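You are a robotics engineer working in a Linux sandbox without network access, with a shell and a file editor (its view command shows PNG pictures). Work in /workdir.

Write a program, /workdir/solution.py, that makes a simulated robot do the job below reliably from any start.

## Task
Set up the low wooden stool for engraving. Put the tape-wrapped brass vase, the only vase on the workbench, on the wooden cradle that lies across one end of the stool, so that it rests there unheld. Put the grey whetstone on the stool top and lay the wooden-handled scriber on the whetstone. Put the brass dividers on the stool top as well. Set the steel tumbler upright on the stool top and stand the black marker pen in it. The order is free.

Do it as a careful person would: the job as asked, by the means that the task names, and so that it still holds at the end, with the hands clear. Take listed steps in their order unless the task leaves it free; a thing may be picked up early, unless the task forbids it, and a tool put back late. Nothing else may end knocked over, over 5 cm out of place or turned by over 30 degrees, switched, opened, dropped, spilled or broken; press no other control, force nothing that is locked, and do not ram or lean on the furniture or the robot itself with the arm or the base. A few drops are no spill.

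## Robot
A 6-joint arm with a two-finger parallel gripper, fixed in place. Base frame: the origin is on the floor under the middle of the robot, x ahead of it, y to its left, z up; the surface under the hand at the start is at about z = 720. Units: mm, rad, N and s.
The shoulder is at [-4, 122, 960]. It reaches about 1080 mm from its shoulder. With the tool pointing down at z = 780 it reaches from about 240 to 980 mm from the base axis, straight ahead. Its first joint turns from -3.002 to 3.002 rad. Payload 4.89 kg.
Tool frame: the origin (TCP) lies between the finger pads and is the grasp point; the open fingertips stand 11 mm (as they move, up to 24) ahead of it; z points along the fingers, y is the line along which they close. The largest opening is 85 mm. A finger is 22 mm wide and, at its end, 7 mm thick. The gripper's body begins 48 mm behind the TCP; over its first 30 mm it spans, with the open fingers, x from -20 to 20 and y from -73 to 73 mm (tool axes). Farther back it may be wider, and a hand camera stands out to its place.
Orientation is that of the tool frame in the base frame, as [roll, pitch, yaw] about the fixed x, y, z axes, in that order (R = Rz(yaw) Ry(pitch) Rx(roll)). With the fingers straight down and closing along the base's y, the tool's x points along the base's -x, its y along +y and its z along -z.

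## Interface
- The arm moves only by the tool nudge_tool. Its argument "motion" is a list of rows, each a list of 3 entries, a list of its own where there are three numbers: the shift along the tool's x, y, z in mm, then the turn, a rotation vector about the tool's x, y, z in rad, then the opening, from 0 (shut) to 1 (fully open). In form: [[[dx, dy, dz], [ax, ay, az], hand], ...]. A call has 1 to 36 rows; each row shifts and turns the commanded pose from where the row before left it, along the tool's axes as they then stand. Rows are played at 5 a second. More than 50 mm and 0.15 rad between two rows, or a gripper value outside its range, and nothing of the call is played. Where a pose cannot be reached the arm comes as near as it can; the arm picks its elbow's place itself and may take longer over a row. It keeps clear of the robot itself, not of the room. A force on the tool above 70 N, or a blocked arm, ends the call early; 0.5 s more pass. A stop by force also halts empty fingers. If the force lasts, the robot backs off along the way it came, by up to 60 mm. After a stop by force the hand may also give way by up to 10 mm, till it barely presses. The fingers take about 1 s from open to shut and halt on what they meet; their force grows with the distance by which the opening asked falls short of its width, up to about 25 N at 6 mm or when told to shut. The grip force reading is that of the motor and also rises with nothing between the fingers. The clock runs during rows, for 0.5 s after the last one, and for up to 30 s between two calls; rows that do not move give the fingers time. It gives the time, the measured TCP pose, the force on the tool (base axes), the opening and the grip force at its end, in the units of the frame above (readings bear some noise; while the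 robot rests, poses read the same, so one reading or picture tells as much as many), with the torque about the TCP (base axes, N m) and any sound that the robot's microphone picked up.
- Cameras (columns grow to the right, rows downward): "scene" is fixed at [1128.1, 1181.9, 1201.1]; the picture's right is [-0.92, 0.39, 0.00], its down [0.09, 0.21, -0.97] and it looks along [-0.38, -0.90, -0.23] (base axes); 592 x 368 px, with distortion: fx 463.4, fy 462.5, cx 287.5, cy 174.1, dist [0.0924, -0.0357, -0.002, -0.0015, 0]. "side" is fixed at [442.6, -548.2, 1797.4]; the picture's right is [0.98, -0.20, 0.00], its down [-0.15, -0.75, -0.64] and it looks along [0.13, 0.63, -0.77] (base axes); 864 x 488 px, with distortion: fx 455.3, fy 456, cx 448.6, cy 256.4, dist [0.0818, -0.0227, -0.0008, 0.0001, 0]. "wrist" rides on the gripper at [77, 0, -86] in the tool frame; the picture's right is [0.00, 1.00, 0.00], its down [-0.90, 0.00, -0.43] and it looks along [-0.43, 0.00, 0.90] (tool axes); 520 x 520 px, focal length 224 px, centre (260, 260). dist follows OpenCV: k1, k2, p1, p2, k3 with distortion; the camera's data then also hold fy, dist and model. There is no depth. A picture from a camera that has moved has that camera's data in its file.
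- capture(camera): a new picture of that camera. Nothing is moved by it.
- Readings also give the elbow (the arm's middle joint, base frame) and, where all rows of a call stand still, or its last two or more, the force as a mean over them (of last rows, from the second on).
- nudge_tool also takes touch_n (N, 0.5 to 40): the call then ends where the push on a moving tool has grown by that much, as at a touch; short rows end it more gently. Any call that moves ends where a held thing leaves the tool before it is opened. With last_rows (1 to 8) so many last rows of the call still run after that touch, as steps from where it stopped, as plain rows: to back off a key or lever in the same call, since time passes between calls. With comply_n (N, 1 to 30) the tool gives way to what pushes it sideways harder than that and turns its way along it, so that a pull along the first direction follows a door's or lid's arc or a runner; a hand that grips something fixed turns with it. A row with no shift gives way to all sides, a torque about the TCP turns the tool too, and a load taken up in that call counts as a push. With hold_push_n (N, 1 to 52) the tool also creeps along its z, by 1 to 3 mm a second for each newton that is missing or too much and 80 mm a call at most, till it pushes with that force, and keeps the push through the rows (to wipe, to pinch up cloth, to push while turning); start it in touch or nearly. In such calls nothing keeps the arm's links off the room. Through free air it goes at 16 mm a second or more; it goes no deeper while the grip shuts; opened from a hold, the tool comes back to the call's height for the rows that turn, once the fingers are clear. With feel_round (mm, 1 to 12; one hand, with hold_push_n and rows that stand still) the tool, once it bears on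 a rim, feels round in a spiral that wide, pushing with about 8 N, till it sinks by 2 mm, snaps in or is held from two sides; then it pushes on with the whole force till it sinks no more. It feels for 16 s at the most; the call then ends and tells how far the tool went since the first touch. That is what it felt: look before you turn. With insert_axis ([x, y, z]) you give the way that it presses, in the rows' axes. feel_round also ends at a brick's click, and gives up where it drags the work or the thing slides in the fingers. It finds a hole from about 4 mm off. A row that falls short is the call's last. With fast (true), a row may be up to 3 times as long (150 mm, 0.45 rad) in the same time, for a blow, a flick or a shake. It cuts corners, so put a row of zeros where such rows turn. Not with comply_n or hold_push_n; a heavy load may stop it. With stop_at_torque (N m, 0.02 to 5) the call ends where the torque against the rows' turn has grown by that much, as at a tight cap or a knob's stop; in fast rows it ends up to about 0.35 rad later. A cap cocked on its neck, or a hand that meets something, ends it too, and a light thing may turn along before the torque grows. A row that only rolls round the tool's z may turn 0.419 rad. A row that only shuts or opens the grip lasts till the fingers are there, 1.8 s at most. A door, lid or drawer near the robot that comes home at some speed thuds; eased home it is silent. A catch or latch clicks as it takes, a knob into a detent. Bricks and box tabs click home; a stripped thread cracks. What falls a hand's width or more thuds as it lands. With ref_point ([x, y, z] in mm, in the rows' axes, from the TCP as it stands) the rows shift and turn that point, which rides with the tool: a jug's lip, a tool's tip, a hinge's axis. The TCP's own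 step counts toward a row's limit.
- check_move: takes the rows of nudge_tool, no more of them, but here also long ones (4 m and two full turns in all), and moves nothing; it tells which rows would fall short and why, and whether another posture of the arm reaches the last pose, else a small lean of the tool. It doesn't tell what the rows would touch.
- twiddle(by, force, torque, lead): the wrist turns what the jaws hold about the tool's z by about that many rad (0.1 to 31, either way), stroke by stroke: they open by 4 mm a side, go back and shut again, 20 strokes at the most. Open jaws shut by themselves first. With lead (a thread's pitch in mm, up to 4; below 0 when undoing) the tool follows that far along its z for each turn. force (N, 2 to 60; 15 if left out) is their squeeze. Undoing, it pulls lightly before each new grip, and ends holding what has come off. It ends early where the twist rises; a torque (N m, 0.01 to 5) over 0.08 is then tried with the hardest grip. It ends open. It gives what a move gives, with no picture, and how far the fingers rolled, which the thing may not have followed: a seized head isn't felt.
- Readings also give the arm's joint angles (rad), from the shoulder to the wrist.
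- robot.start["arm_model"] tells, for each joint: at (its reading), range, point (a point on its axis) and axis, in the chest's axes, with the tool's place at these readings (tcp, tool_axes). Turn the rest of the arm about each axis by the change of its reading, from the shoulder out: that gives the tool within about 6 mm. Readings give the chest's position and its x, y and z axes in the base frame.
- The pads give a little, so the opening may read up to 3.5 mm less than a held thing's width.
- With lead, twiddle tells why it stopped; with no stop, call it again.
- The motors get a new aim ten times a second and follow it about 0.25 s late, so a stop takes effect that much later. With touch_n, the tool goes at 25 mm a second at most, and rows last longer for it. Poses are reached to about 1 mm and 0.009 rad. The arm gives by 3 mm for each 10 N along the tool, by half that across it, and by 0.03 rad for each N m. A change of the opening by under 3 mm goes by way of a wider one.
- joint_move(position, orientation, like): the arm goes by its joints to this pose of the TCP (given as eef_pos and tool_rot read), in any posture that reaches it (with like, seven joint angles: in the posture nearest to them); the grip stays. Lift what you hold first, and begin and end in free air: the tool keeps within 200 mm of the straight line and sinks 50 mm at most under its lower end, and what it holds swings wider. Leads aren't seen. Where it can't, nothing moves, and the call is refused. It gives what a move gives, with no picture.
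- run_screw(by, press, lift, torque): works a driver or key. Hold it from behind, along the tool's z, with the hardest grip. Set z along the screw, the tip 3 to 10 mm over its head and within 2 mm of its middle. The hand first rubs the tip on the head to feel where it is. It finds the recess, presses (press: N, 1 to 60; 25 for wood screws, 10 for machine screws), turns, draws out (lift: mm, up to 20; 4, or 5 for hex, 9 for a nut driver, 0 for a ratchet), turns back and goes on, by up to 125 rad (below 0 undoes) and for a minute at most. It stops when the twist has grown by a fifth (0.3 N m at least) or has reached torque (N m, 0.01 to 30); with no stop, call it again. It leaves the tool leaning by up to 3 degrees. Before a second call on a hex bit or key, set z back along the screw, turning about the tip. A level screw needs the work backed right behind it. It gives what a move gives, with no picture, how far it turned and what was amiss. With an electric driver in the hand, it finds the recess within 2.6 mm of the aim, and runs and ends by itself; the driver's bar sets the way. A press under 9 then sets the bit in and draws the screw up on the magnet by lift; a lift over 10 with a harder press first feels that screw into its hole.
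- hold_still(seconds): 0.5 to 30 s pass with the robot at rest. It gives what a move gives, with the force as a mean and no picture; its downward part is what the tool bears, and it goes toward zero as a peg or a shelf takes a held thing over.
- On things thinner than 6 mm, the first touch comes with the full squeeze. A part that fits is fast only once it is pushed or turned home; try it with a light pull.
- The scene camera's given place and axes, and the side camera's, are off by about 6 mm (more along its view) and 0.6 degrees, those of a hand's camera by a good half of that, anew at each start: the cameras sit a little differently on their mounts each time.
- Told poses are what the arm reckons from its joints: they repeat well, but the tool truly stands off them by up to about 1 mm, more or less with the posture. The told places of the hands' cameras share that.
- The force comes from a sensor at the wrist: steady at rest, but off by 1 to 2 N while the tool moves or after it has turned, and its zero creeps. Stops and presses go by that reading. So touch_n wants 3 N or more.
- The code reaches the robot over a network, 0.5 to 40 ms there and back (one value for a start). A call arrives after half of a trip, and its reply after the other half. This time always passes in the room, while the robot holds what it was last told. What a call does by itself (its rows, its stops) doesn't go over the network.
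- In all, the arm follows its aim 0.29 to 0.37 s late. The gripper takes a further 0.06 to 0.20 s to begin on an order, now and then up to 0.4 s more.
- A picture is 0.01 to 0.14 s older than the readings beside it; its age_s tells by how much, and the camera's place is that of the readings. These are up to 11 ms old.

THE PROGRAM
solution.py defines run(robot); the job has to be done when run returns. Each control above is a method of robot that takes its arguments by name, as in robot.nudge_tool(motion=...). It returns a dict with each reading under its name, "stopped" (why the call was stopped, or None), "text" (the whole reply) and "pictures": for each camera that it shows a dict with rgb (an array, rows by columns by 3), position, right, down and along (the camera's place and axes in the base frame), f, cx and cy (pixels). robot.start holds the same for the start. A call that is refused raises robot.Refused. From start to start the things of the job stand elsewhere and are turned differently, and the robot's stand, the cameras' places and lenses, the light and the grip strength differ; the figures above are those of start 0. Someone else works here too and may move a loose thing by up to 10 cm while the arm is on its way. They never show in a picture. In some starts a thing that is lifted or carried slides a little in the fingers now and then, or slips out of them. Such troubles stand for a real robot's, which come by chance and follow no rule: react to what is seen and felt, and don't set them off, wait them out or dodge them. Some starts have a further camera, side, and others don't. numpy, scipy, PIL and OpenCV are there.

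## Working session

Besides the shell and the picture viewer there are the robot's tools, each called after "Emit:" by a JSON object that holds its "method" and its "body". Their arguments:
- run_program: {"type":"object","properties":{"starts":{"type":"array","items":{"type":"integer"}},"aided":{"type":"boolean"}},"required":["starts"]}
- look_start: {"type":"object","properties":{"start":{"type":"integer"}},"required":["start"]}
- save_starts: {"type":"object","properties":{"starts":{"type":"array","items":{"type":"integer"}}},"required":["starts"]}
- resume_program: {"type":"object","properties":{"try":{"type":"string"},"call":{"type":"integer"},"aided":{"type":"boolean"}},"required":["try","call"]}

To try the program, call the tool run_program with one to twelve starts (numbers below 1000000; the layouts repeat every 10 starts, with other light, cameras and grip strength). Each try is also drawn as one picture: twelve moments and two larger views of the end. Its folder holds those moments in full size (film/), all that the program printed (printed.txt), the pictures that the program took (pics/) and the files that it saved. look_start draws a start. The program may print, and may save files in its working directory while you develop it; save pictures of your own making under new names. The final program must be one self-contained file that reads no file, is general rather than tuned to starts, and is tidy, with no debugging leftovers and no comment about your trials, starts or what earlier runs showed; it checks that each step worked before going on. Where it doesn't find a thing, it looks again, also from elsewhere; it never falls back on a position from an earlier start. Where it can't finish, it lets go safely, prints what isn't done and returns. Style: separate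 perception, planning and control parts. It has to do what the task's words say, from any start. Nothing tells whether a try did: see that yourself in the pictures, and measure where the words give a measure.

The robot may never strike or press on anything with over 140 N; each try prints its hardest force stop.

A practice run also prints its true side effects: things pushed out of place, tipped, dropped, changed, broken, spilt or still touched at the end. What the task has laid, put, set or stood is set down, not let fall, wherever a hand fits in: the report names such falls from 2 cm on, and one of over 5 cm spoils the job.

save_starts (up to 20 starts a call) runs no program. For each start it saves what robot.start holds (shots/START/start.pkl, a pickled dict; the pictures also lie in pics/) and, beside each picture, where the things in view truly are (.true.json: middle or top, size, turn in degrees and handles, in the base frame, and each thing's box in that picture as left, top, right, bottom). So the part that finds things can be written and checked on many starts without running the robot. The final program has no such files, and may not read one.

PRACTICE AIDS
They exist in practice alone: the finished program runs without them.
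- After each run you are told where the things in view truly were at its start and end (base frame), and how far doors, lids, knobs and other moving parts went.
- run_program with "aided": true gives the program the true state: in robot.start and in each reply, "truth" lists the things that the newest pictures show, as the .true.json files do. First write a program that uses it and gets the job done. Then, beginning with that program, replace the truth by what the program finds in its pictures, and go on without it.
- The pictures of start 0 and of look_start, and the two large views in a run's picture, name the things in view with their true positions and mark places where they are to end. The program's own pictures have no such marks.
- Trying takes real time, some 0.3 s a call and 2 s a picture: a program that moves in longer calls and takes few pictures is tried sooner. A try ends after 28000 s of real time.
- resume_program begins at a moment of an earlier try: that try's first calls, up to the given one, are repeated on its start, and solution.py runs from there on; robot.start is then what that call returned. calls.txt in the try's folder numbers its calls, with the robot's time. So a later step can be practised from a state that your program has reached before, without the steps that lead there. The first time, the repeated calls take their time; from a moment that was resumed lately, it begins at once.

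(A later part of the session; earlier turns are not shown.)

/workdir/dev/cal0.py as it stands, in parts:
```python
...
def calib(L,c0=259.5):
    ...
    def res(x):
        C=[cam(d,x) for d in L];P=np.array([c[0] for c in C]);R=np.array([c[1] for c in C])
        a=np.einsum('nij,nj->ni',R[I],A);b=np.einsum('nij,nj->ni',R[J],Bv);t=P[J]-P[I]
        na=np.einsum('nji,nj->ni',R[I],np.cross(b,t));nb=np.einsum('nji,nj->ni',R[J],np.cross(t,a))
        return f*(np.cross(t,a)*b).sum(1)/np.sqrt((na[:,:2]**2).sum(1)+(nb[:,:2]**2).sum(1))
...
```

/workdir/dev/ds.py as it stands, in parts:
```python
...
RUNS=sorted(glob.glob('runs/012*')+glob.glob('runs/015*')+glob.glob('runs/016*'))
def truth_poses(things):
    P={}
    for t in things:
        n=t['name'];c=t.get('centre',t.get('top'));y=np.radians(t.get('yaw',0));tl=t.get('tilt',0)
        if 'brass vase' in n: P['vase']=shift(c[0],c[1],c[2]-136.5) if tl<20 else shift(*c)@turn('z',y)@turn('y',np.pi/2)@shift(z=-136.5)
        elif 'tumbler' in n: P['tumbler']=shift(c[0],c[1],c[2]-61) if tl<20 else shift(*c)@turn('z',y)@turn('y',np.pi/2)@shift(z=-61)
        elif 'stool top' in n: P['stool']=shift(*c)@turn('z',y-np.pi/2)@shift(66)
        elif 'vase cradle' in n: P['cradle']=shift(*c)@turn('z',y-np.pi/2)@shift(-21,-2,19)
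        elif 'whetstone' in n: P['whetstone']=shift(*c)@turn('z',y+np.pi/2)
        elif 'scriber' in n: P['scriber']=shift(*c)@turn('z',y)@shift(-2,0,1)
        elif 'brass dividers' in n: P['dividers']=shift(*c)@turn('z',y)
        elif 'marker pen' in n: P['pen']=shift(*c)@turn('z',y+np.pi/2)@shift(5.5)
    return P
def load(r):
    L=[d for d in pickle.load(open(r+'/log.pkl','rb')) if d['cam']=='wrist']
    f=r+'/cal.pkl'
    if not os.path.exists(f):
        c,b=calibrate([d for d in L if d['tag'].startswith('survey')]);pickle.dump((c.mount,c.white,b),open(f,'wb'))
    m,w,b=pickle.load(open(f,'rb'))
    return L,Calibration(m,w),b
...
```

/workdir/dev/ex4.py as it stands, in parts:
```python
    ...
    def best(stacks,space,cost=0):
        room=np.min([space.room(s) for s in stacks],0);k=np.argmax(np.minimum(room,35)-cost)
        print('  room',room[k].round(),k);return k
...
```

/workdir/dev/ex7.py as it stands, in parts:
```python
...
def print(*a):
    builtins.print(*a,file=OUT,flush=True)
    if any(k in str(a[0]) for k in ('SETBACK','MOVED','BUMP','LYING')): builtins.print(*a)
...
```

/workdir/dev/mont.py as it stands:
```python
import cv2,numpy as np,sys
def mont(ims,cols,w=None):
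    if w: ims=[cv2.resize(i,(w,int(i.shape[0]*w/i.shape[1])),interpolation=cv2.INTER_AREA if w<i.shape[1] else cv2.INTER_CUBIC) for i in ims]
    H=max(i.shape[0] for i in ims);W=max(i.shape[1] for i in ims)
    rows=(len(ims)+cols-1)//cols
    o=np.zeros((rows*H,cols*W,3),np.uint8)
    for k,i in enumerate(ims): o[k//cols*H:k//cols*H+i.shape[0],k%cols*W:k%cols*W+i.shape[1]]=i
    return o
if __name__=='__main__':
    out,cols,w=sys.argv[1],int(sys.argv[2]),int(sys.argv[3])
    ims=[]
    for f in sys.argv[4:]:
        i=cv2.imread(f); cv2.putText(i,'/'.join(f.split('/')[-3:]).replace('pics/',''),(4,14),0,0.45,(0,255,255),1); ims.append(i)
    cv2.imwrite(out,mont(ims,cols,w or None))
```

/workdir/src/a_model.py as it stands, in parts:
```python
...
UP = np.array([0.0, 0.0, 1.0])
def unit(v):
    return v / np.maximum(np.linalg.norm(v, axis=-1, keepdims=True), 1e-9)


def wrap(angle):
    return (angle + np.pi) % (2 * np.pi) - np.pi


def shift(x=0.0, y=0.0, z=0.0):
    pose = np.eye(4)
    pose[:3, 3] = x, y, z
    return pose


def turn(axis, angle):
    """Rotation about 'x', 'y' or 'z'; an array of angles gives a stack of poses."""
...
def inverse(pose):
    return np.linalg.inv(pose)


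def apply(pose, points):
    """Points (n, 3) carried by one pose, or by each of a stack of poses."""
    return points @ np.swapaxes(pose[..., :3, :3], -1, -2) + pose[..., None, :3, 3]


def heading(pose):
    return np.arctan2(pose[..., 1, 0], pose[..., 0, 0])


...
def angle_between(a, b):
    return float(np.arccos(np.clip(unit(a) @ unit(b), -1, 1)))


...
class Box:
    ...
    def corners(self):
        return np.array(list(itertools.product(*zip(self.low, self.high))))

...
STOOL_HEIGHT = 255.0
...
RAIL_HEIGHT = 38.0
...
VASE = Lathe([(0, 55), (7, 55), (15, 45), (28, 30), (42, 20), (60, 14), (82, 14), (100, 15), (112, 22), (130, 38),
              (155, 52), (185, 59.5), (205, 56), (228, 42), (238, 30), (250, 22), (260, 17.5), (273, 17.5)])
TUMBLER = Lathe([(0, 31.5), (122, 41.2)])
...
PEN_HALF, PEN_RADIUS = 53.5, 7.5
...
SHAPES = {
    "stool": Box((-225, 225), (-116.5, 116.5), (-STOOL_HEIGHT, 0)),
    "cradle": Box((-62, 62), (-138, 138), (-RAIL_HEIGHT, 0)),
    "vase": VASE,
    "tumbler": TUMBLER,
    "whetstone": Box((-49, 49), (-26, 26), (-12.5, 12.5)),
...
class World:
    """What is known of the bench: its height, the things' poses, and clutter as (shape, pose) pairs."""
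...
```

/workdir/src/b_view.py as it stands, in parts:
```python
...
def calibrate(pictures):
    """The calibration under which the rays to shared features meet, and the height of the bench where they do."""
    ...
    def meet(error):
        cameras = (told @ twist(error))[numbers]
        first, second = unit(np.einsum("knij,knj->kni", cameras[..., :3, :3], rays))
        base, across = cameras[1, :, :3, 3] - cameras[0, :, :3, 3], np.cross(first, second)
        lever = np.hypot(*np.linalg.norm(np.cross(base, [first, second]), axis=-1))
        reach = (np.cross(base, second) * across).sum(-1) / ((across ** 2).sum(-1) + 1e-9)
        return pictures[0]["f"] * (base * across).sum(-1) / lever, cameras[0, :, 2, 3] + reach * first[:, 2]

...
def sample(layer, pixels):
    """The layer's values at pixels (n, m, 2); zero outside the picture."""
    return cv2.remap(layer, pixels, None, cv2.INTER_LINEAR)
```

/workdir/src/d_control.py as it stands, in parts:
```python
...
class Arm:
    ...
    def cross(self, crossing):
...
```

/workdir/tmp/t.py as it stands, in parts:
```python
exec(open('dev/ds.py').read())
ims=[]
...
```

```bash
cd /workdir; cat > src/b_look.py <<'E'
# Ranges of lightness, warmth and greenness, counted from the picture's white; and how far a colour may stray from them.
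MATERIALS = {
    "brass": ((-1.5, 0.3), (0.33, 1.4), (0.075, 0.3)),
    "gilt": ((-0.8, 0.4), (0.1, 0.6), (0.045, 0.16)),
    "black": ((-3.5, -0.9), (-0.15, 0.04), (-0.03, 0.02)),
    "hollow": ((-3.5, -1.2), (-0.02, 0.6), (-0.03, 0.12)),
    "steel": ((-1.5, -0.45), (-0.12, 0.1), (-0.015, 0.02)),
    "stone": ((-0.75, -0.35), (0.05, 0.13), (0.015, 0.04)),
    "handle": ((-1.1, -0.35), (0.45, 0.85), (-0.05, 0.02)),
    "pale wood": ((-0.8, -0.15), (0.24, 0.4), (0.0, 0.06)),
    "dark wood": ((-0.9, -0.45), (0.35, 0.52), (-0.03, 0.01)),
}
TONE_SLACK = (0.12, 0.04, 0.015)


def eyes_of(cameras):
    """Where the cameras are in a thing's frame, from the poses that carry that frame into theirs."""
    return -np.einsum("nji,nj->ni", cameras[:, :3, :3], cameras[:, :3, 3])


class Patch:
    """A flat part of a thing, seen from where its z points; or a rod along x, which shows any eye this profile.

    `depth` is how far inside and outside the outline its colour is compared.
    """

    def __init__(self, corners, material, depth, pose=np.eye(4), rod=False):
        self.material, self.depth, self.pose, self.rod = material, depth, np.float32(pose), rod
        closed = np.c_[[*corners, corners[0]], np.zeros(len(corners) + 1)]
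        way = np.r_[0, np.cumsum(np.linalg.norm(np.diff(closed, axis=0), axis=1))]
        marks = np.arange(0.5, way[-1], max(4.0, way[-1] / 90))
        self.points = np.float32([np.interp(marks, way, column) for column in closed.T]).T
        self.tangents = np.float32(np.diff(closed, axis=0))[np.searchsorted(way, marks) - 1]

    def outline(self, cameras, stride):
        """Pose numbers, and the points and outward normals of the outline in the camera's frame."""
        frames = cameras @ self.pose
        if self.rod:
            eyes = eyes_of(frames)
            frames = frames @ np.float32(turn("x", np.arctan2(-eyes[:, 1], eyes[:, 2])))
        facing = np.flatnonzero(unit(eyes_of(frames))[:, 2] > 0.15)
        points = apply(frames[facing], self.points[::stride])
        normals = np.cross(points, self.tangents[::stride] @ frames[facing, :3, :3].swapaxes(1, 2))
        return np.repeat(facing, points.shape[1]), points.reshape(-1, 3), normals.reshape(-1, 3)


class Contour:
    """Where the side of a round thing, or a rim, turns away from the eye."""

    def __init__(self, lathe, spacing, material, depth):
        self.lathe, self.material, self.depth = lathe, material, depth
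        side, bevel = np.arange(4, lathe.height[-1], spacing), np.radians(np.arange(15, 90, 15))
        heights = np.r_[side, 0 * bevel, 0 * bevel + lathe.height[-1]]
        rise = np.r_[np.arctan2(lathe.radius(side - 4) - lathe.radius(side + 4), 8), -bevel, bevel][:, None, None]
        rings = lathe.rings(heights, 25)
        self.points = np.float32(rings).reshape(-1, 3)
        self.normals = np.float32(np.cos(rise) * unit(rings * (1, 1, 0)) + np.sin(rise) * UP).reshape(-1, 3)

    def outline(self, cameras, stride):
        points, normals, eyes = self.points[::stride], self.normals[::stride], eyes_of(cameras)
        slant = np.abs(eyes @ normals.T - (points * normals).sum(-1))
        numbers, chosen = np.nonzero(slant < 0.125 * np.linalg.norm(eyes - points.mean(0), axis=1)[:, None])
        if len(self.lathe.height) > 2:
            onward = points[chosen] + np.float32([30, 60, 95, 135, 175])[:, None, None] * unit(eyes[numbers] - points[chosen])
            radius = np.interp(onward[..., 2], self.lathe.height, self.lathe.radii, left=0, right=0)
            visible = (np.hypot(onward[..., 0], onward[..., 1]) > radius - 3).all(0)
            numbers, chosen = numbers[visible], chosen[visible]
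        turned = np.einsum("nij,knj->kni", cameras[numbers, :3, :3], np.array([points[chosen], normals[chosen]]))
        return numbers, turned[0] + cameras[numbers, :3, 3], turned[1]


def strip(*stations):
    """Corners of a shape that is symmetric about x, from (x, half width) pairs."""
    return [(x, -half) for x, half in stations] + [(x, half) for x, half in stations[::-1]]


def disc(radius, x=0.0):
    return [(x + radius * np.cos(angle), radius * np.sin(angle)) for angle in np.arange(36) * np.pi / 18]


@dataclass
class Look:
    """How a thing looks in one way of resting: its pose over the spot, and its parts, the most telling one first."""
    rest: np.ndarray
    parts: list
    ring: tuple   # height and radius of a ring round the spot that shows the first part, however the thing is turned
    step: float   # of the search over a surface
    turns: tuple  # the headings that the search tries


def headings(count, period=2 * np.pi):
    return np.arange(count) * period / count


def stone_look(roll, width, height):
    face = Patch(strip((-49, width / 2), (49, width / 2)), "stone", 7, turn("x", -roll) @ shift(z=height / 2))
    return Look(shift(z=height / 2) @ turn("x", roll), [face], (height, width / 3), 7, headings(16, np.pi))


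VASE_PARTS = [Contour(VASE, 7, "brass", 8), Patch(disc(14), "hollow", 5, shift(z=273))]
TUMBLER_MOUTH = Patch(disc(41), "hollow", 7, shift(z=122))
TUMBLER_SIDE = Contour(TUMBLER, 6, "steel", 7)
LOOKS = {
    "stool": [Look(shift(z=STOOL_HEIGHT), [Patch(strip((-225, 116.5), (225, 116.5)), "pale wood", 22)],
                   (STOOL_HEIGHT, 60), 20, headings(30, np.pi))],
    "cradle": [Look(shift(z=RAIL_HEIGHT), [Patch(strip((x - 14, 132), (x + 14, 132)), "dark wood", 9) for x in (-45, 45)],
                    (RAIL_HEIGHT, 48), 8, headings(30, np.pi))],
    "vase": [Look(np.eye(4), VASE_PARTS, (190, 35), 8, headings(1)),
             Look(shift(-170, 0, 55) @ turn("y", np.pi / 2 - 0.024), VASE_PARTS, (59, 30), 12, headings(30))],
    "tumbler": [Look(np.eye(4), [TUMBLER_MOUTH, TUMBLER_SIDE], (122, 30), 6, headings(1)),
                Look(shift(-61, 0, 31.4) @ turn("y", np.pi / 2 - 0.079), [TUMBLER_SIDE, TUMBLER_MOUTH], (36, 24), 9, headings(24)),
                Look(shift(z=122) @ turn("y", np.pi), [TUMBLER_SIDE, Patch(disc(31), "steel", 7, turn("y", np.pi))],
                     (70, 24), 6, headings(1))],
    "whetstone": [stone_look(0, 52, 25), stone_look(np.pi / 2, 25, 52)],
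    "scriber": [Look(shift(25, 0, 6), [Patch(strip((-62, 6.3), (-30, 6.3), (5, 4.8)), "handle", 4, rod=True),
                                       Patch(strip((15, 2), (50, 2)), "steel", 2, rod=True)], (6, 3), 4, headings(48))],
    "dividers": [Look(shift(z=4), [Patch(strip((-48, 9.5), (71, 4.5)), "brass", 3, shift(z=2)),
                                   Patch(strip((-87, 10), (-48, 9.5)), "steel", 4, shift(z=2)),
                                   Patch(disc(12, -99), "steel", 4, shift(z=3))], (6, 5), 4, headings(60))],
    "pen": [Look(shift(8, 0, PEN_RADIUS), [Patch(strip((-53, 6.3), (6, 6.8)), "black", 4, rod=True),
                                           Patch(strip((6, 7), (17, 7)), "gilt", 4, rod=True),
                                           Patch(strip((17, 7.3), (54, 7)), "black", 4, rod=True)], (PEN_RADIUS, 3), 4, headings(36))],
}


E
cat > src/b_find.py <<'E'
@dataclass
class Sighting:
    score: float
    pose: np.ndarray


class Finder:
    """Looks for one thing in some views, by how well its outline meets edges and encloses its colours."""

    def __init__(self, world, name, views):
        self.world, self.name, self.views = world, name, views
        self.horizons = {}

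    def horizon(self, view, level):
        """How far the view sees towards things that rest at that level."""
        raised = level > self.world.bench + STOOL_HEIGHT / 2
        if (id(view), raised) not in self.horizons:
            names = {"vase", "tumbler", *(() if raised else ("stool", "cradle"))} - {self.name}
            self.horizons[id(view), raised] = view.horizon([(SHAPES[n], p) for n, p in self.world.poses.items() if n in names])
        return self.horizons[id(view), raised]

    def in_sight(self, view, points, level):
        """Pixels of camera-frame points, and what each is worth: nothing if hidden, and less from afar."""
        pixels, reach = view.pixels(points), np.linalg.norm(points, axis=-1)
        return pixels, ((sample(self.horizon(view, level), pixels) > reach) & (points[:, 2] > 25)) * np.minimum(1, (300 / reach) ** 2)

    def promise(self, look, spots):
        """How much of the thing's main colour shows round each spot."""
        ring = np.array([(*corner, look.ring[0]) for corner in disc(look.ring[1])[::6]])
        points = np.float32(spots[:, None] + ring).reshape(-1, 3)
        total, seen = np.zeros((2, len(points)))
        for view in self.views:
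            pixels, worth = self.in_sight(view, apply(np.float32(inverse(view.pose)), points), spots[0, 2])
            total += worth * sample(view.likeness(look.parts[0].material), pixels)
            seen += worth
        return total.reshape(-1, len(ring)).sum(1) / (seen.reshape(-1, len(ring)).sum(1) + 0.5)

    def match(self, look, stands, rough=False):
        """Scores, up to about 1, of the thing at these stands: (x, y, z, heading)."""
        poses, stride = stand_poses(look, stands), 3 if rough else 1
        total, seen = np.zeros((2, len(stands)))
        for view in self.views:
            cameras = np.float32(inverse(view.pose) @ poses)
            ahead = np.flatnonzero(np.abs(cameras[:, :2, 3]).max(1) < 1.2 * cameras[:, 2, 3] + look.ring[0] + 100)
            for part in look.parts:
                numbers, points, normals = part.outline(cameras[ahead], stride)
                pixels, worth = self.in_sight(view, points, stands[0, 2])
                across = unit(normals[:, :2])
                edges = sample(view.edges[rough], pixels)
                edge = edges[:, 0] * (across[:, 0] ** 2 - across[:, 1] ** 2) + edges[:, 1] * 2 * across[:, 0] * across[:, 1]
                outward, likeness = across * (part.depth * view.focus / np.maximum(points[:, 2:], 25)), view.likeness(part.material)
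                colour = sample(likeness, pixels - outward) - sample(likeness, pixels + outward)
                total += np.bincount(ahead[numbers], worth * (edge + colour) / 2, len(stands))
                seen += np.bincount(ahead[numbers], worth, len(stands))
        return total / (seen + 12 / stride)

    def climb(self, look, stands, scales, rough):
        """The stands moved uphill in steps of these sizes, with their scores."""
        lever = np.abs(look.parts[0].points).max() + 15
        moves = np.array([(x, y, 0, by / lever) for x, y, by in itertools.product((0, -1, 1), repeat=3) if len(look.turns) > 1 or not by])
        for scale in scales:
            options = stands[:, None] + scale * moves
            scores = self.match(look, options.reshape(-1, 4), rough).reshape(options.shape[:2])
            stands = options[np.arange(len(options)), scores.argmax(1)]
        return stands, scores.max(1)

    def scan(self, look, spots):
        """The best sighting of one look on spots of one level, if any spot is promising."""
        promise = self.promise(look, spots)
        spots = spots[[k for k in np.argsort(-promise)[:30000 // max(len(look.turns), 8)] if promise[k] > 0.15]]
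        if not len(spots):
            return []
        stands = np.c_[np.repeat(spots, len(look.turns), 0), np.tile(look.turns, len(spots))]
        stands = distinct(stands, self.match(look, stands, rough=True), 20, 2.5 * look.step)
        stands, scores = self.climb(look, stands, look.step * np.array([0.5, 0.5, 0.25]), rough=True)
        stands, scores = self.climb(look, distinct(stands, scores, 8, 4), (2, 1.5, 1), rough=False)
        lifts = stands[scores.argmax()] + np.outer((0, 2.5, 5), (0, 0, 1, 0))
        stands, scores = self.climb(look, lifts, (1.5, 1, 1, 0.6, 0.4), rough=False)
        return [Sighting(scores.max(), stand_poses(look, stands[scores.argmax()]))]

    def find(self, centre, radius):
        """The best sighting within that radius of a place, on whatever surface; its score is 0 if there is none."""
        sightings = [Sighting(0.0, None)]
        for look in LOOKS[self.name]:
            line = np.arange(-radius, radius + 1, look.step)
            spots = np.array([(x, y, 0.0) for x in line for y in line if np.hypot(x, y) <= radius]) + (*centre[:2], 0)
            spots[:, 2] = ground(self.world, self.name, spots)
            for level in np.unique(spots[:, 2]):
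                sightings += self.scan(look, spots[spots[:, 2] == level])
        return max(sightings, key=lambda sighting: sighting.score)


def stand_poses(look, stands):
    poses = turn("z", stands[..., 3])
    poses[..., :3, 3] = stands[..., :3]
    return poses @ look.rest


def distinct(stands, scores, count, apart):
    """The best stands that differ from all better ones by their place or their heading."""
    stands, chosen = stands[np.argsort(-scores)[:200 * count]], []
    while len(stands) and len(chosen) < count:
        chosen.append(stands[0])
        stands = stands[(np.hypot(*(stands - stands[0])[:, :2].T) > apart) | (np.abs(wrap(stands[:, 3] - stands[0, 3])) > 0.6)]
    return np.array(chosen)


def ground(world, name, spots):
    """The height of the surface on which that thing would rest at each spot."""
    levels = np.full(len(spots), world.bench)
    for support in {"stool": (), "cradle": ("stool",), "scriber": ("stool", "cradle", "whetstone")}.get(name, ("stool", "cradle")):
        if support in world.poses:
            pose, shape = world.poses[support], SHAPES[support]
            local = apply(inverse(pose), spots * (1, 1, 0) + pose[2, 3] * UP)
            covered = (np.abs(local) <= np.maximum(shape.high, 1)).all(1)
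            levels[covered] = np.maximum(levels[covered], apply(pose, shape.corners())[:, 2].max())
    return levels


E
python3 - <<'E'
s=open('/workdir/src/b_view.py').read()
s=s.replace('''    """The layer's values at pixels (n, m, 2); zero outside the picture."""
    return cv2.remap(layer, pixels, None, cv2.INTER_LINEAR)
''','''    """The layer's values at pixels (n, 2); zero outside the picture."""
    padded = np.zeros((len(pixels) // 512 + 1, 512, 2), np.float32)
    padded.reshape(-1, 2)[:len(pixels)] = pixels
    return cv2.remap(layer, padded, None, cv2.INTER_LINEAR).reshape(-1, *layer.shape[2:])[:len(pixels)]
''')
open('/workdir/src/b_view.py','w').write(s)
E
cat >> dev/ds.py <<'E'
def err(n,P,T):
    if P is None: return 'none'
    c={'vase':136.5,'tumbler':61}.get(n,0);d=apply(P,c*UP[None])[0]-apply(T,c*UP[None])[0]
    if n in('vase','tumbler'): a=np.degrees(angle_between(P[:3,2],T[:3,2]))
    else:
        per=np.pi if n in('stool','cradle','whetstone') else 2*np.pi;a=np.degrees((heading(P)-heading(T)+per/2)%per-per/2);d=T[:3,:3].T@d
    return '%5.1f %5.1f %5.1f %6.1f'%(*d,a)+(' !!!' if np.linalg.norm(d)>7 or abs(a)>5 else '')
E
cat > dev/p1.py <<'E'
exec(open('dev/ds.py').read())
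names=sys.argv[1].split(',')
for r in [RUNS[int(k)] for k in sys.argv[2:]] or RUNS:
    L,c,b=load(r);S=[d for d in L if d['tag'].startswith('survey')];V=[view(d,c) for d in S];T={}
    for d in S: T.update(truth_poses(d['truth']))
    for n in names:
        order=['stool','cradle','vase','tumbler'];w=World(poses={m:T[m] for m in (order[:order.index(n)] if n in order else order)})
        t=time.time();s=Finder(w,n,V).find((560,150),1000) if n!='cradle' else Finder(w,n,V).find(T['stool'][:3,3],220)
        print(f'{r[5:]:12s}{n:10s}{s.score:5.2f} {time.time()-t:4.1f}s',err(n,s.pose,T[n]),flush=True)
E
(python3 dev/p1.py stool,cradle,vase,tumbler,whetstone,scriber,dividers,pen 0 1 2 3 4 > tmp/o1.txt 2>&1 &  python3 dev/p1.py stool,cradle,vase,tumbler,whetstone,scriber,dividers,pen 5 6 7 8 9 >tmp/o2.txt 2>&1; wait); cat tmp/o1.txt tmp/o2.txt | sort -k2,2 -s
```

```text
012_start1  cradle     0.59  6.7s  -0.5   1.0   2.5    0.4
012_start7  cradle     0.61  3.7s  -2.9  -1.0   2.5   -0.1
015_start3  cradle     0.50  3.3s   0.5  -1.6   2.5   -0.3
015_start6  cradle     0.66  3.3s   1.2  -0.7   0.0    0.2
015_start8  cradle     0.61  7.5s   1.6  -2.8   0.0    0.0
016_start9  cradle     0.60  3.3s   0.2  -1.4   0.0    0.4
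012_start1  dividers   0.49  7.4s  -0.7   1.2   0.0   -0.9
012_start7  dividers   0.29  7.7s  19.6  -0.3   0.0   -1.4 !!!
015_start3  dividers   0.54  6.0s   0.8   1.0   0.0    0.4
015_start6  dividers   0.32  6.0s  -7.6   0.5   2.5    1.0 !!!
015_start8  dividers   0.12  7.0s -258.2 -346.6 255.0   65.7 !!!
016_start9  dividers   0.11  6.8s 860.3 466.8   0.0  128.7 !!!
012_start1  pen        0.51  4.7s  -0.9  -0.3   4.5   -0.8
012_start7  pen        0.49  5.2s  -0.1  -1.7   2.0   -1.1
015_start3  pen        0.42  5.1s  21.0   1.1   2.0  179.2 !!!
015_start6  pen        0.26  6.4s 141.2 -203.0  -0.5 -179.7 !!!
015_start8  pen        0.53  5.5s  -0.8   0.2  -0.5    0.0
016_start9  pen        0.53  4.8s  -0.9  -1.2  -0.5   -0.3
012_start1  scriber    0.47 11.0s   0.9  -1.5   2.5    0.2
012_start7  scriber    0.45  5.6s   4.6  -0.2   2.5    0.0
015_start3  scriber    0.51  6.9s  -0.8   0.6   0.0   -0.6
015_start6  scriber    0.44  6.7s   0.9   1.1   0.0   -1.5
015_start8  scriber    0.51 10.8s  -0.5   0.2   0.0   -0.2
016_start9  scriber    0.46  6.1s   1.3  -1.7   0.0   -0.2
012_start1  stool      0.55  5.0s   0.3  -0.7   0.0   -0.2
012_start7  stool      0.57  2.2s  -1.5  -2.0   0.0   -0.1
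015_start3  stool      0.52  1.8s  -2.5   0.1   2.5    0.1
015_start6  stool      0.50  1.7s -17.5  -0.1   0.0   -0.2 !!!
015_start8  stool      0.54  4.5s   1.0  -2.0   0.0    0.2
016_start9  stool      0.54  2.3s  -1.6   0.2   0.0   -0.2
012_start1  tumbler    0.54 19.9s  -0.5   1.8   0.0    0.0
012_start7  tumbler    0.56 11.3s  -2.8  -1.4   2.5    0.0
015_start3  tumbler    0.58 10.5s   1.0   1.0   0.0    0.0
015_start6  tumbler    0.50 11.1s  -0.3  -1.4   0.0    0.0
015_start8  tumbler    0.53 20.8s   0.5   0.1   0.0    0.0
016_start9  tumbler    0.54  9.5s  -2.4   1.1   0.0    0.0
012_start1  vase       0.34 27.6s   0.5  -0.4   5.5    0.0
012_start7  vase       0.32 12.4s  -2.0   0.0   5.5    0.0
015_start3  vase       0.32 10.0s  -1.0   0.5   5.5    0.0
015_start6  vase       0.37 11.0s   0.0  -1.6   0.5    0.0
015_start8  vase       0.38 26.3s  -0.8   1.5   3.0    0.0
016_start9  vase       0.34 12.4s  -0.2  -1.3   3.0    0.0
012_start1  whetstone  0.54  9.6s  -1.6  -0.6   3.0    0.8
012_start7  whetstone  0.59  5.7s   1.4   1.2   0.5   -0.2
015_start3  whetstone  0.65  5.9s   0.9   1.1   0.5   -0.0
015_start6  whetstone  0.57  5.6s  -0.3  -1.7   0.5    0.8
015_start8  whetstone  0.64  8.9s   1.2   1.1   0.5    0.4
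016_start9  whetstone  0.61  4.1s   0.3   0.2   0.5   -0.1
015_start15 cradle     0.61  2.9s  -1.9   0.0   2.5    0.4
016_start10 cradle     0.55  3.6s  -3.3  -2.5   2.5    0.0
016_start12 cradle     0.64  3.3s   1.4   2.1   0.0    0.4
016_start14 cradle     0.64  3.6s   0.8  -1.0   0.0    0.2
015_start15 dividers   0.44  7.8s   1.9   1.5   2.5    0.3
016_start10 dividers   0.50  6.6s  -0.6  -1.2   0.0   -0.5
016_start12 dividers   0.44  7.8s   4.5   2.8   0.5    0.4
016_start14 dividers   0.50  6.4s   0.5  -0.3   0.0   -0.7
015_start15 pen        0.53  4.5s  -0.5  -0.7   2.0   -0.5
016_start10 pen        0.55  5.7s   0.8  -1.8   2.0   -1.3
016_start12 pen        0.55  5.1s  -3.9  -0.9   4.5   -0.4
016_start14 pen        0.52  5.0s  -0.9  -1.0  -0.5   -0.3
015_start15 scriber    0.47  6.8s   0.6  -0.3   0.0   -0.6
016_start10 scriber    0.47  7.3s   3.2   0.9   2.5   -0.6
016_start12 scriber    0.43  6.0s   0.0  -3.1   0.0    0.1
016_start14 scriber    0.44  7.2s   0.4  -0.6   0.0   -0.4
015_start15 stool      0.57  1.9s  -1.0  -1.0   0.0   -0.0
016_start10 stool      0.55  1.7s  -2.1   0.4   2.5    0.0
016_start12 stool      0.57  1.9s   0.5   4.0   2.5    0.2
016_start14 stool      0.55  2.0s  -0.5   1.6   0.0    0.1
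015_start15 tumbler    0.61  9.5s  -1.7  -0.6   2.5    0.0
016_start10 tumbler    0.60 11.0s  -2.9  -0.9   2.5    0.0
016_start12 tumbler    0.55 10.3s  -4.6  -0.5   2.5    0.0
016_start14 tumbler    0.57 10.3s  -1.3   0.6   0.0    0.0
015_start15 vase       0.35 11.5s  -0.6  -1.5   5.5    0.0
016_start10 vase       0.36 13.7s  -2.6   0.0   3.0    0.0
016_start12 vase       0.32 14.3s  -1.5   3.9   5.5    0.0
016_start14 vase       0.42 11.5s   0.4   0.0   0.5    0.0
015_start15 whetstone  0.64  5.4s  -0.7  -0.3   0.5    0.7
016_start10 whetstone  0.56  4.4s   1.3   2.5   3.0    0.8
016_start12 whetstone  0.56  5.2s   3.9  -0.7   0.5   -0.3
016_start14 whetstone  0.58  5.3s   0.7   0.2   0.5    0.8
```

```bash
cd /workdir; cat > tmp/t.py <<'E'
exec(open('dev/ds.py').read())
def f(c): return np.r_[c.mount[:3,3],Rotation.from_matrix(c.mount[:3,:3]).as_rotvec()*1e3]
for r in RUNS[int(sys.argv[1])::2]:
    L,c,b=load(r);print(r,'survey',f(c),round(b,1))
    S=[d for d in L if d['tag'].startswith('survey')]
    A=[d for d in L if d['tag'].split()[-1] in('view','ready','after','final')]
    c2,b=calibrate(S+A[:3]);print(r,'  +3  ',f(c2),round(b,1))
    c2,b=calibrate(S+A);print(r,'  all ',f(c2),round(b,1),flush=True);pickle.dump(c2.mount,open(r+'/best.pkl','wb'))
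E
(python3 tmp/t.py 0 > tmp/o1.txt & python3 tmp/t.py 1 > tmp/o2.txt; wait); cat tmp/o1.txt tmp/o2.txt
```

```text
runs/012_start1 survey [ -0.14  -2.35  -4.53  -1.27  -5.56 -10.29] 723.3
runs/012_start1   +3   [ -1.69  -3.92  -2.34  -1.72  -3.44 -10.25] 720.4
runs/012_start1   all  [-2.52 -2.75 -2.   -1.01 -2.85 -9.69] 719.5
runs/015_start15 survey [ 1.43 -2.9  -0.77  2.22 -0.75 -4.3 ] 724.1
runs/015_start15   +3   [ 1.36 -1.98 -0.75  2.36 -1.39 -3.85] 723.2
runs/015_start15   all  [ 0.99 -1.43  0.22  2.79 -1.74 -3.38] 720.8
runs/015_start6 survey [ 2.5   3.62  5.31 -8.57  6.01  1.73] 722.4
runs/015_start6   +3   [ 1.67  4.75  5.79 -6.22  6.5   2.57] 722.2
runs/015_start6   all  [ 2.49  5.13  5.91 -7.29  5.5   2.23] 720.8
runs/016_start10 survey [ 2.03 -2.71  3.54  1.24 -0.64 -3.79] 723.9
runs/016_start10   +3   [ 1.91 -1.55  4.4   2.99 -0.81 -3.46] 722.6
runs/016_start10   all  [ 1.38 -1.17  4.98  2.57 -0.2  -2.79] 720.4
runs/016_start14 survey [ 5.36 -1.76 -3.25 -3.27  1.66  2.57] 721.7
runs/016_start14   +3   [ 5.44 -2.48 -3.71 -3.52  1.59  2.57] 721.7
runs/016_start14   all  [ 4.78 -2.02 -3.3  -3.05  1.93  3.03] 719.4
runs/012_start7 survey [-1.71 -3.39 -1.11 -2.16  3.06 -4.47] 723.0
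runs/012_start7   +3   [-2.64 -0.87  0.41  1.04  2.43 -3.04] 721.1
runs/012_start7   all  [-3.15 -0.14  0.83  1.41  3.23 -3.04] 720.5
runs/015_start3 survey [ -1.15   1.96 -10.37  -2.36   3.61   3.15] 722.0
runs/015_start3   +3   [-1.62  3.08 -9.89 -0.64  3.54  3.78] 721.4
runs/015_start3   all  [ -0.35   2.94 -10.54  -1.11   2.64   2.78] 721.8
runs/015_start8 survey [ 0.63 -1.67  0.6  -4.51  4.58  1.39] 720.9
runs/015_start8   +3   [ 0.57 -0.77  0.64 -2.48  4.64  1.63] 720.9
runs/015_start8   all  [ 0.12 -0.11  0.44 -1.46  4.74  2.32] 720.8
runs/016_start12 survey [ 0.04 -0.32 -0.37  0.96  0.6   0.03] 723.0
runs/016_start12   +3   [-0.11 -0.86 -1.79 -3.68 -2.37  1.17] 723.2
runs/016_start12   all  [-0.98 -1.11  0.41 -5.71 -4.14  3.48] 719.5
runs/016_start9 survey [-0.16 -3.48 -2.45 -0.41 -2.14 -5.08] 721.3
runs/016_start9   +3   [-0.32 -5.05 -4.84 -2.42 -0.81 -5.29] 724.0
runs/016_start9   all  [-0.35 -4.24 -3.19 -2.51 -2.64 -4.47] 719.4
```

```bash
cd /workdir; cat >> dev/ds.py <<'E'
def stand_of(look,P):
    S=P@inverse(look.rest);return np.r_[S[:3,3],heading(S)]
def look_of(n,P): return max(LOOKS[n],key=lambda l:l.rest[2,:3]@P[2,:3])
def crop(v,n,P,size=120,zoom=3,draw=True):
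    c=v.pixels(apply(inverse(v.pose)@P,UP[None]*{'vase':136,'tumbler':61}.get(n,0)))[0]
    M=np.float32([[zoom,0,zoom*(size/2-c[0])],[0,zoom,zoom*(size/2-c[1])]])
    im=cv2.warpAffine(v.d['rgb'][...,::-1],M,(size*zoom,size*zoom),flags=cv2.INTER_CUBIC)
    for part in look_of(n,P).parts if draw else ():
        _,p,_=part.outline(np.float32(inverse(v.pose)@P)[None],1)
        for q in v.pixels(p)@M[:,:2].T+M[:,2]: cv2.circle(im,tuple(np.clip(q,-99,9999).round().astype(int)),1,(0,255,0),-1)
    return im
E
cat > tmp/t.py <<'E'
exec(open('dev/ds.py').read())
ims=[]
for k,n in ((5,'dividers'),(9,'dividers'),(1,'dividers'),(4,'pen'),(3,'pen')):
    r=RUNS[k];L,c,b=load(r);S=[d for d in L if d['tag'].startswith('survey')];V=[view(d,c) for d in S];T={}
    for d in S: T.update(truth_poses(d['truth']))
    w=World(poses={m:T[m] for m in ['stool','cradle','vase','tumbler']});lk=LOOKS[n][0];st=stand_of(lk,T[n])[None]
    F=Finder(w,n,V);print(r,n,F.promise(lk,st[:,:3]),F.match(lk,st,True),F.match(lk,st),[round(float(Finder(w,n,[v]).match(lk,st)[0]),2) for v in V])
    line=np.arange(-1000,1000,4.);sp=np.array([(x+560,y+150,720.) for x in line for y in line]);p=F.promise(lk,sp);print([(t,(p>t).sum()) for t in(.15,.3,.5,.7)])
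    ims+=[crop(v,n,T[n],110,3) for v in V[:5]]
cv2.imwrite('tmp/a.png',mont(ims,5))
E
python3 tmp/t.py
```

```text
runs/015_start8 dividers [0.43] [0.54] [0.45] [0.26, 0.33, 0.45, 0.45, 0.1, 0.0, 0.0, 0.0, 0.0, 0.0, 0.0]
[(0.15, np.int64(3635)), (0.3, np.int64(2116)), (0.5, np.int64(1203)), (0.7, np.int64(392))]
runs/016_start9 dividers [0.49] [0.48] [0.4] [0.22, 0.33, 0.38, 0.35, 0.0, 0.0, 0.0, 0.0, 0.0, 0.0, 0.07]
[(0.15, np.int64(3868)), (0.3, np.int64(2207)), (0.5, np.int64(1231)), (0.7, np.int64(445))]
runs/012_start7 dividers [0.51] [0.4] [0.34] [0.33, 0.33, 0.29, 0.17, 0.0, 0.0, 0.0, 0.0, 0.0, 0.0, 0.0]
[(0.15, np.int64(4335)), (0.3, np.int64(2424)), (0.5, np.int64(1163)), (0.7, np.int64(296))]
runs/015_start6 pen [0.79] [0.45] [0.5] [0.16, 0.29, 0.4, 0.41, 0.32, 0.17, 0.0, 0.0, 0.0, 0.0, 0.0]
[(0.15, np.int64(54874)), (0.3, np.int64(16345)), (0.5, np.int64(8620)), (0.7, np.int64(3774))]
runs/015_start3 pen [0.79] [0.48] [0.49] [0.37, 0.33, 0.27, 0.28, 0.0, 0.0, 0.0, 0.0, 0.0, 0.32, 0.4]
[(0.15, np.int64(56960)), (0.3, np.int64(42195)), (0.5, np.int64(19093)), (0.7, np.int64(4862))]
```

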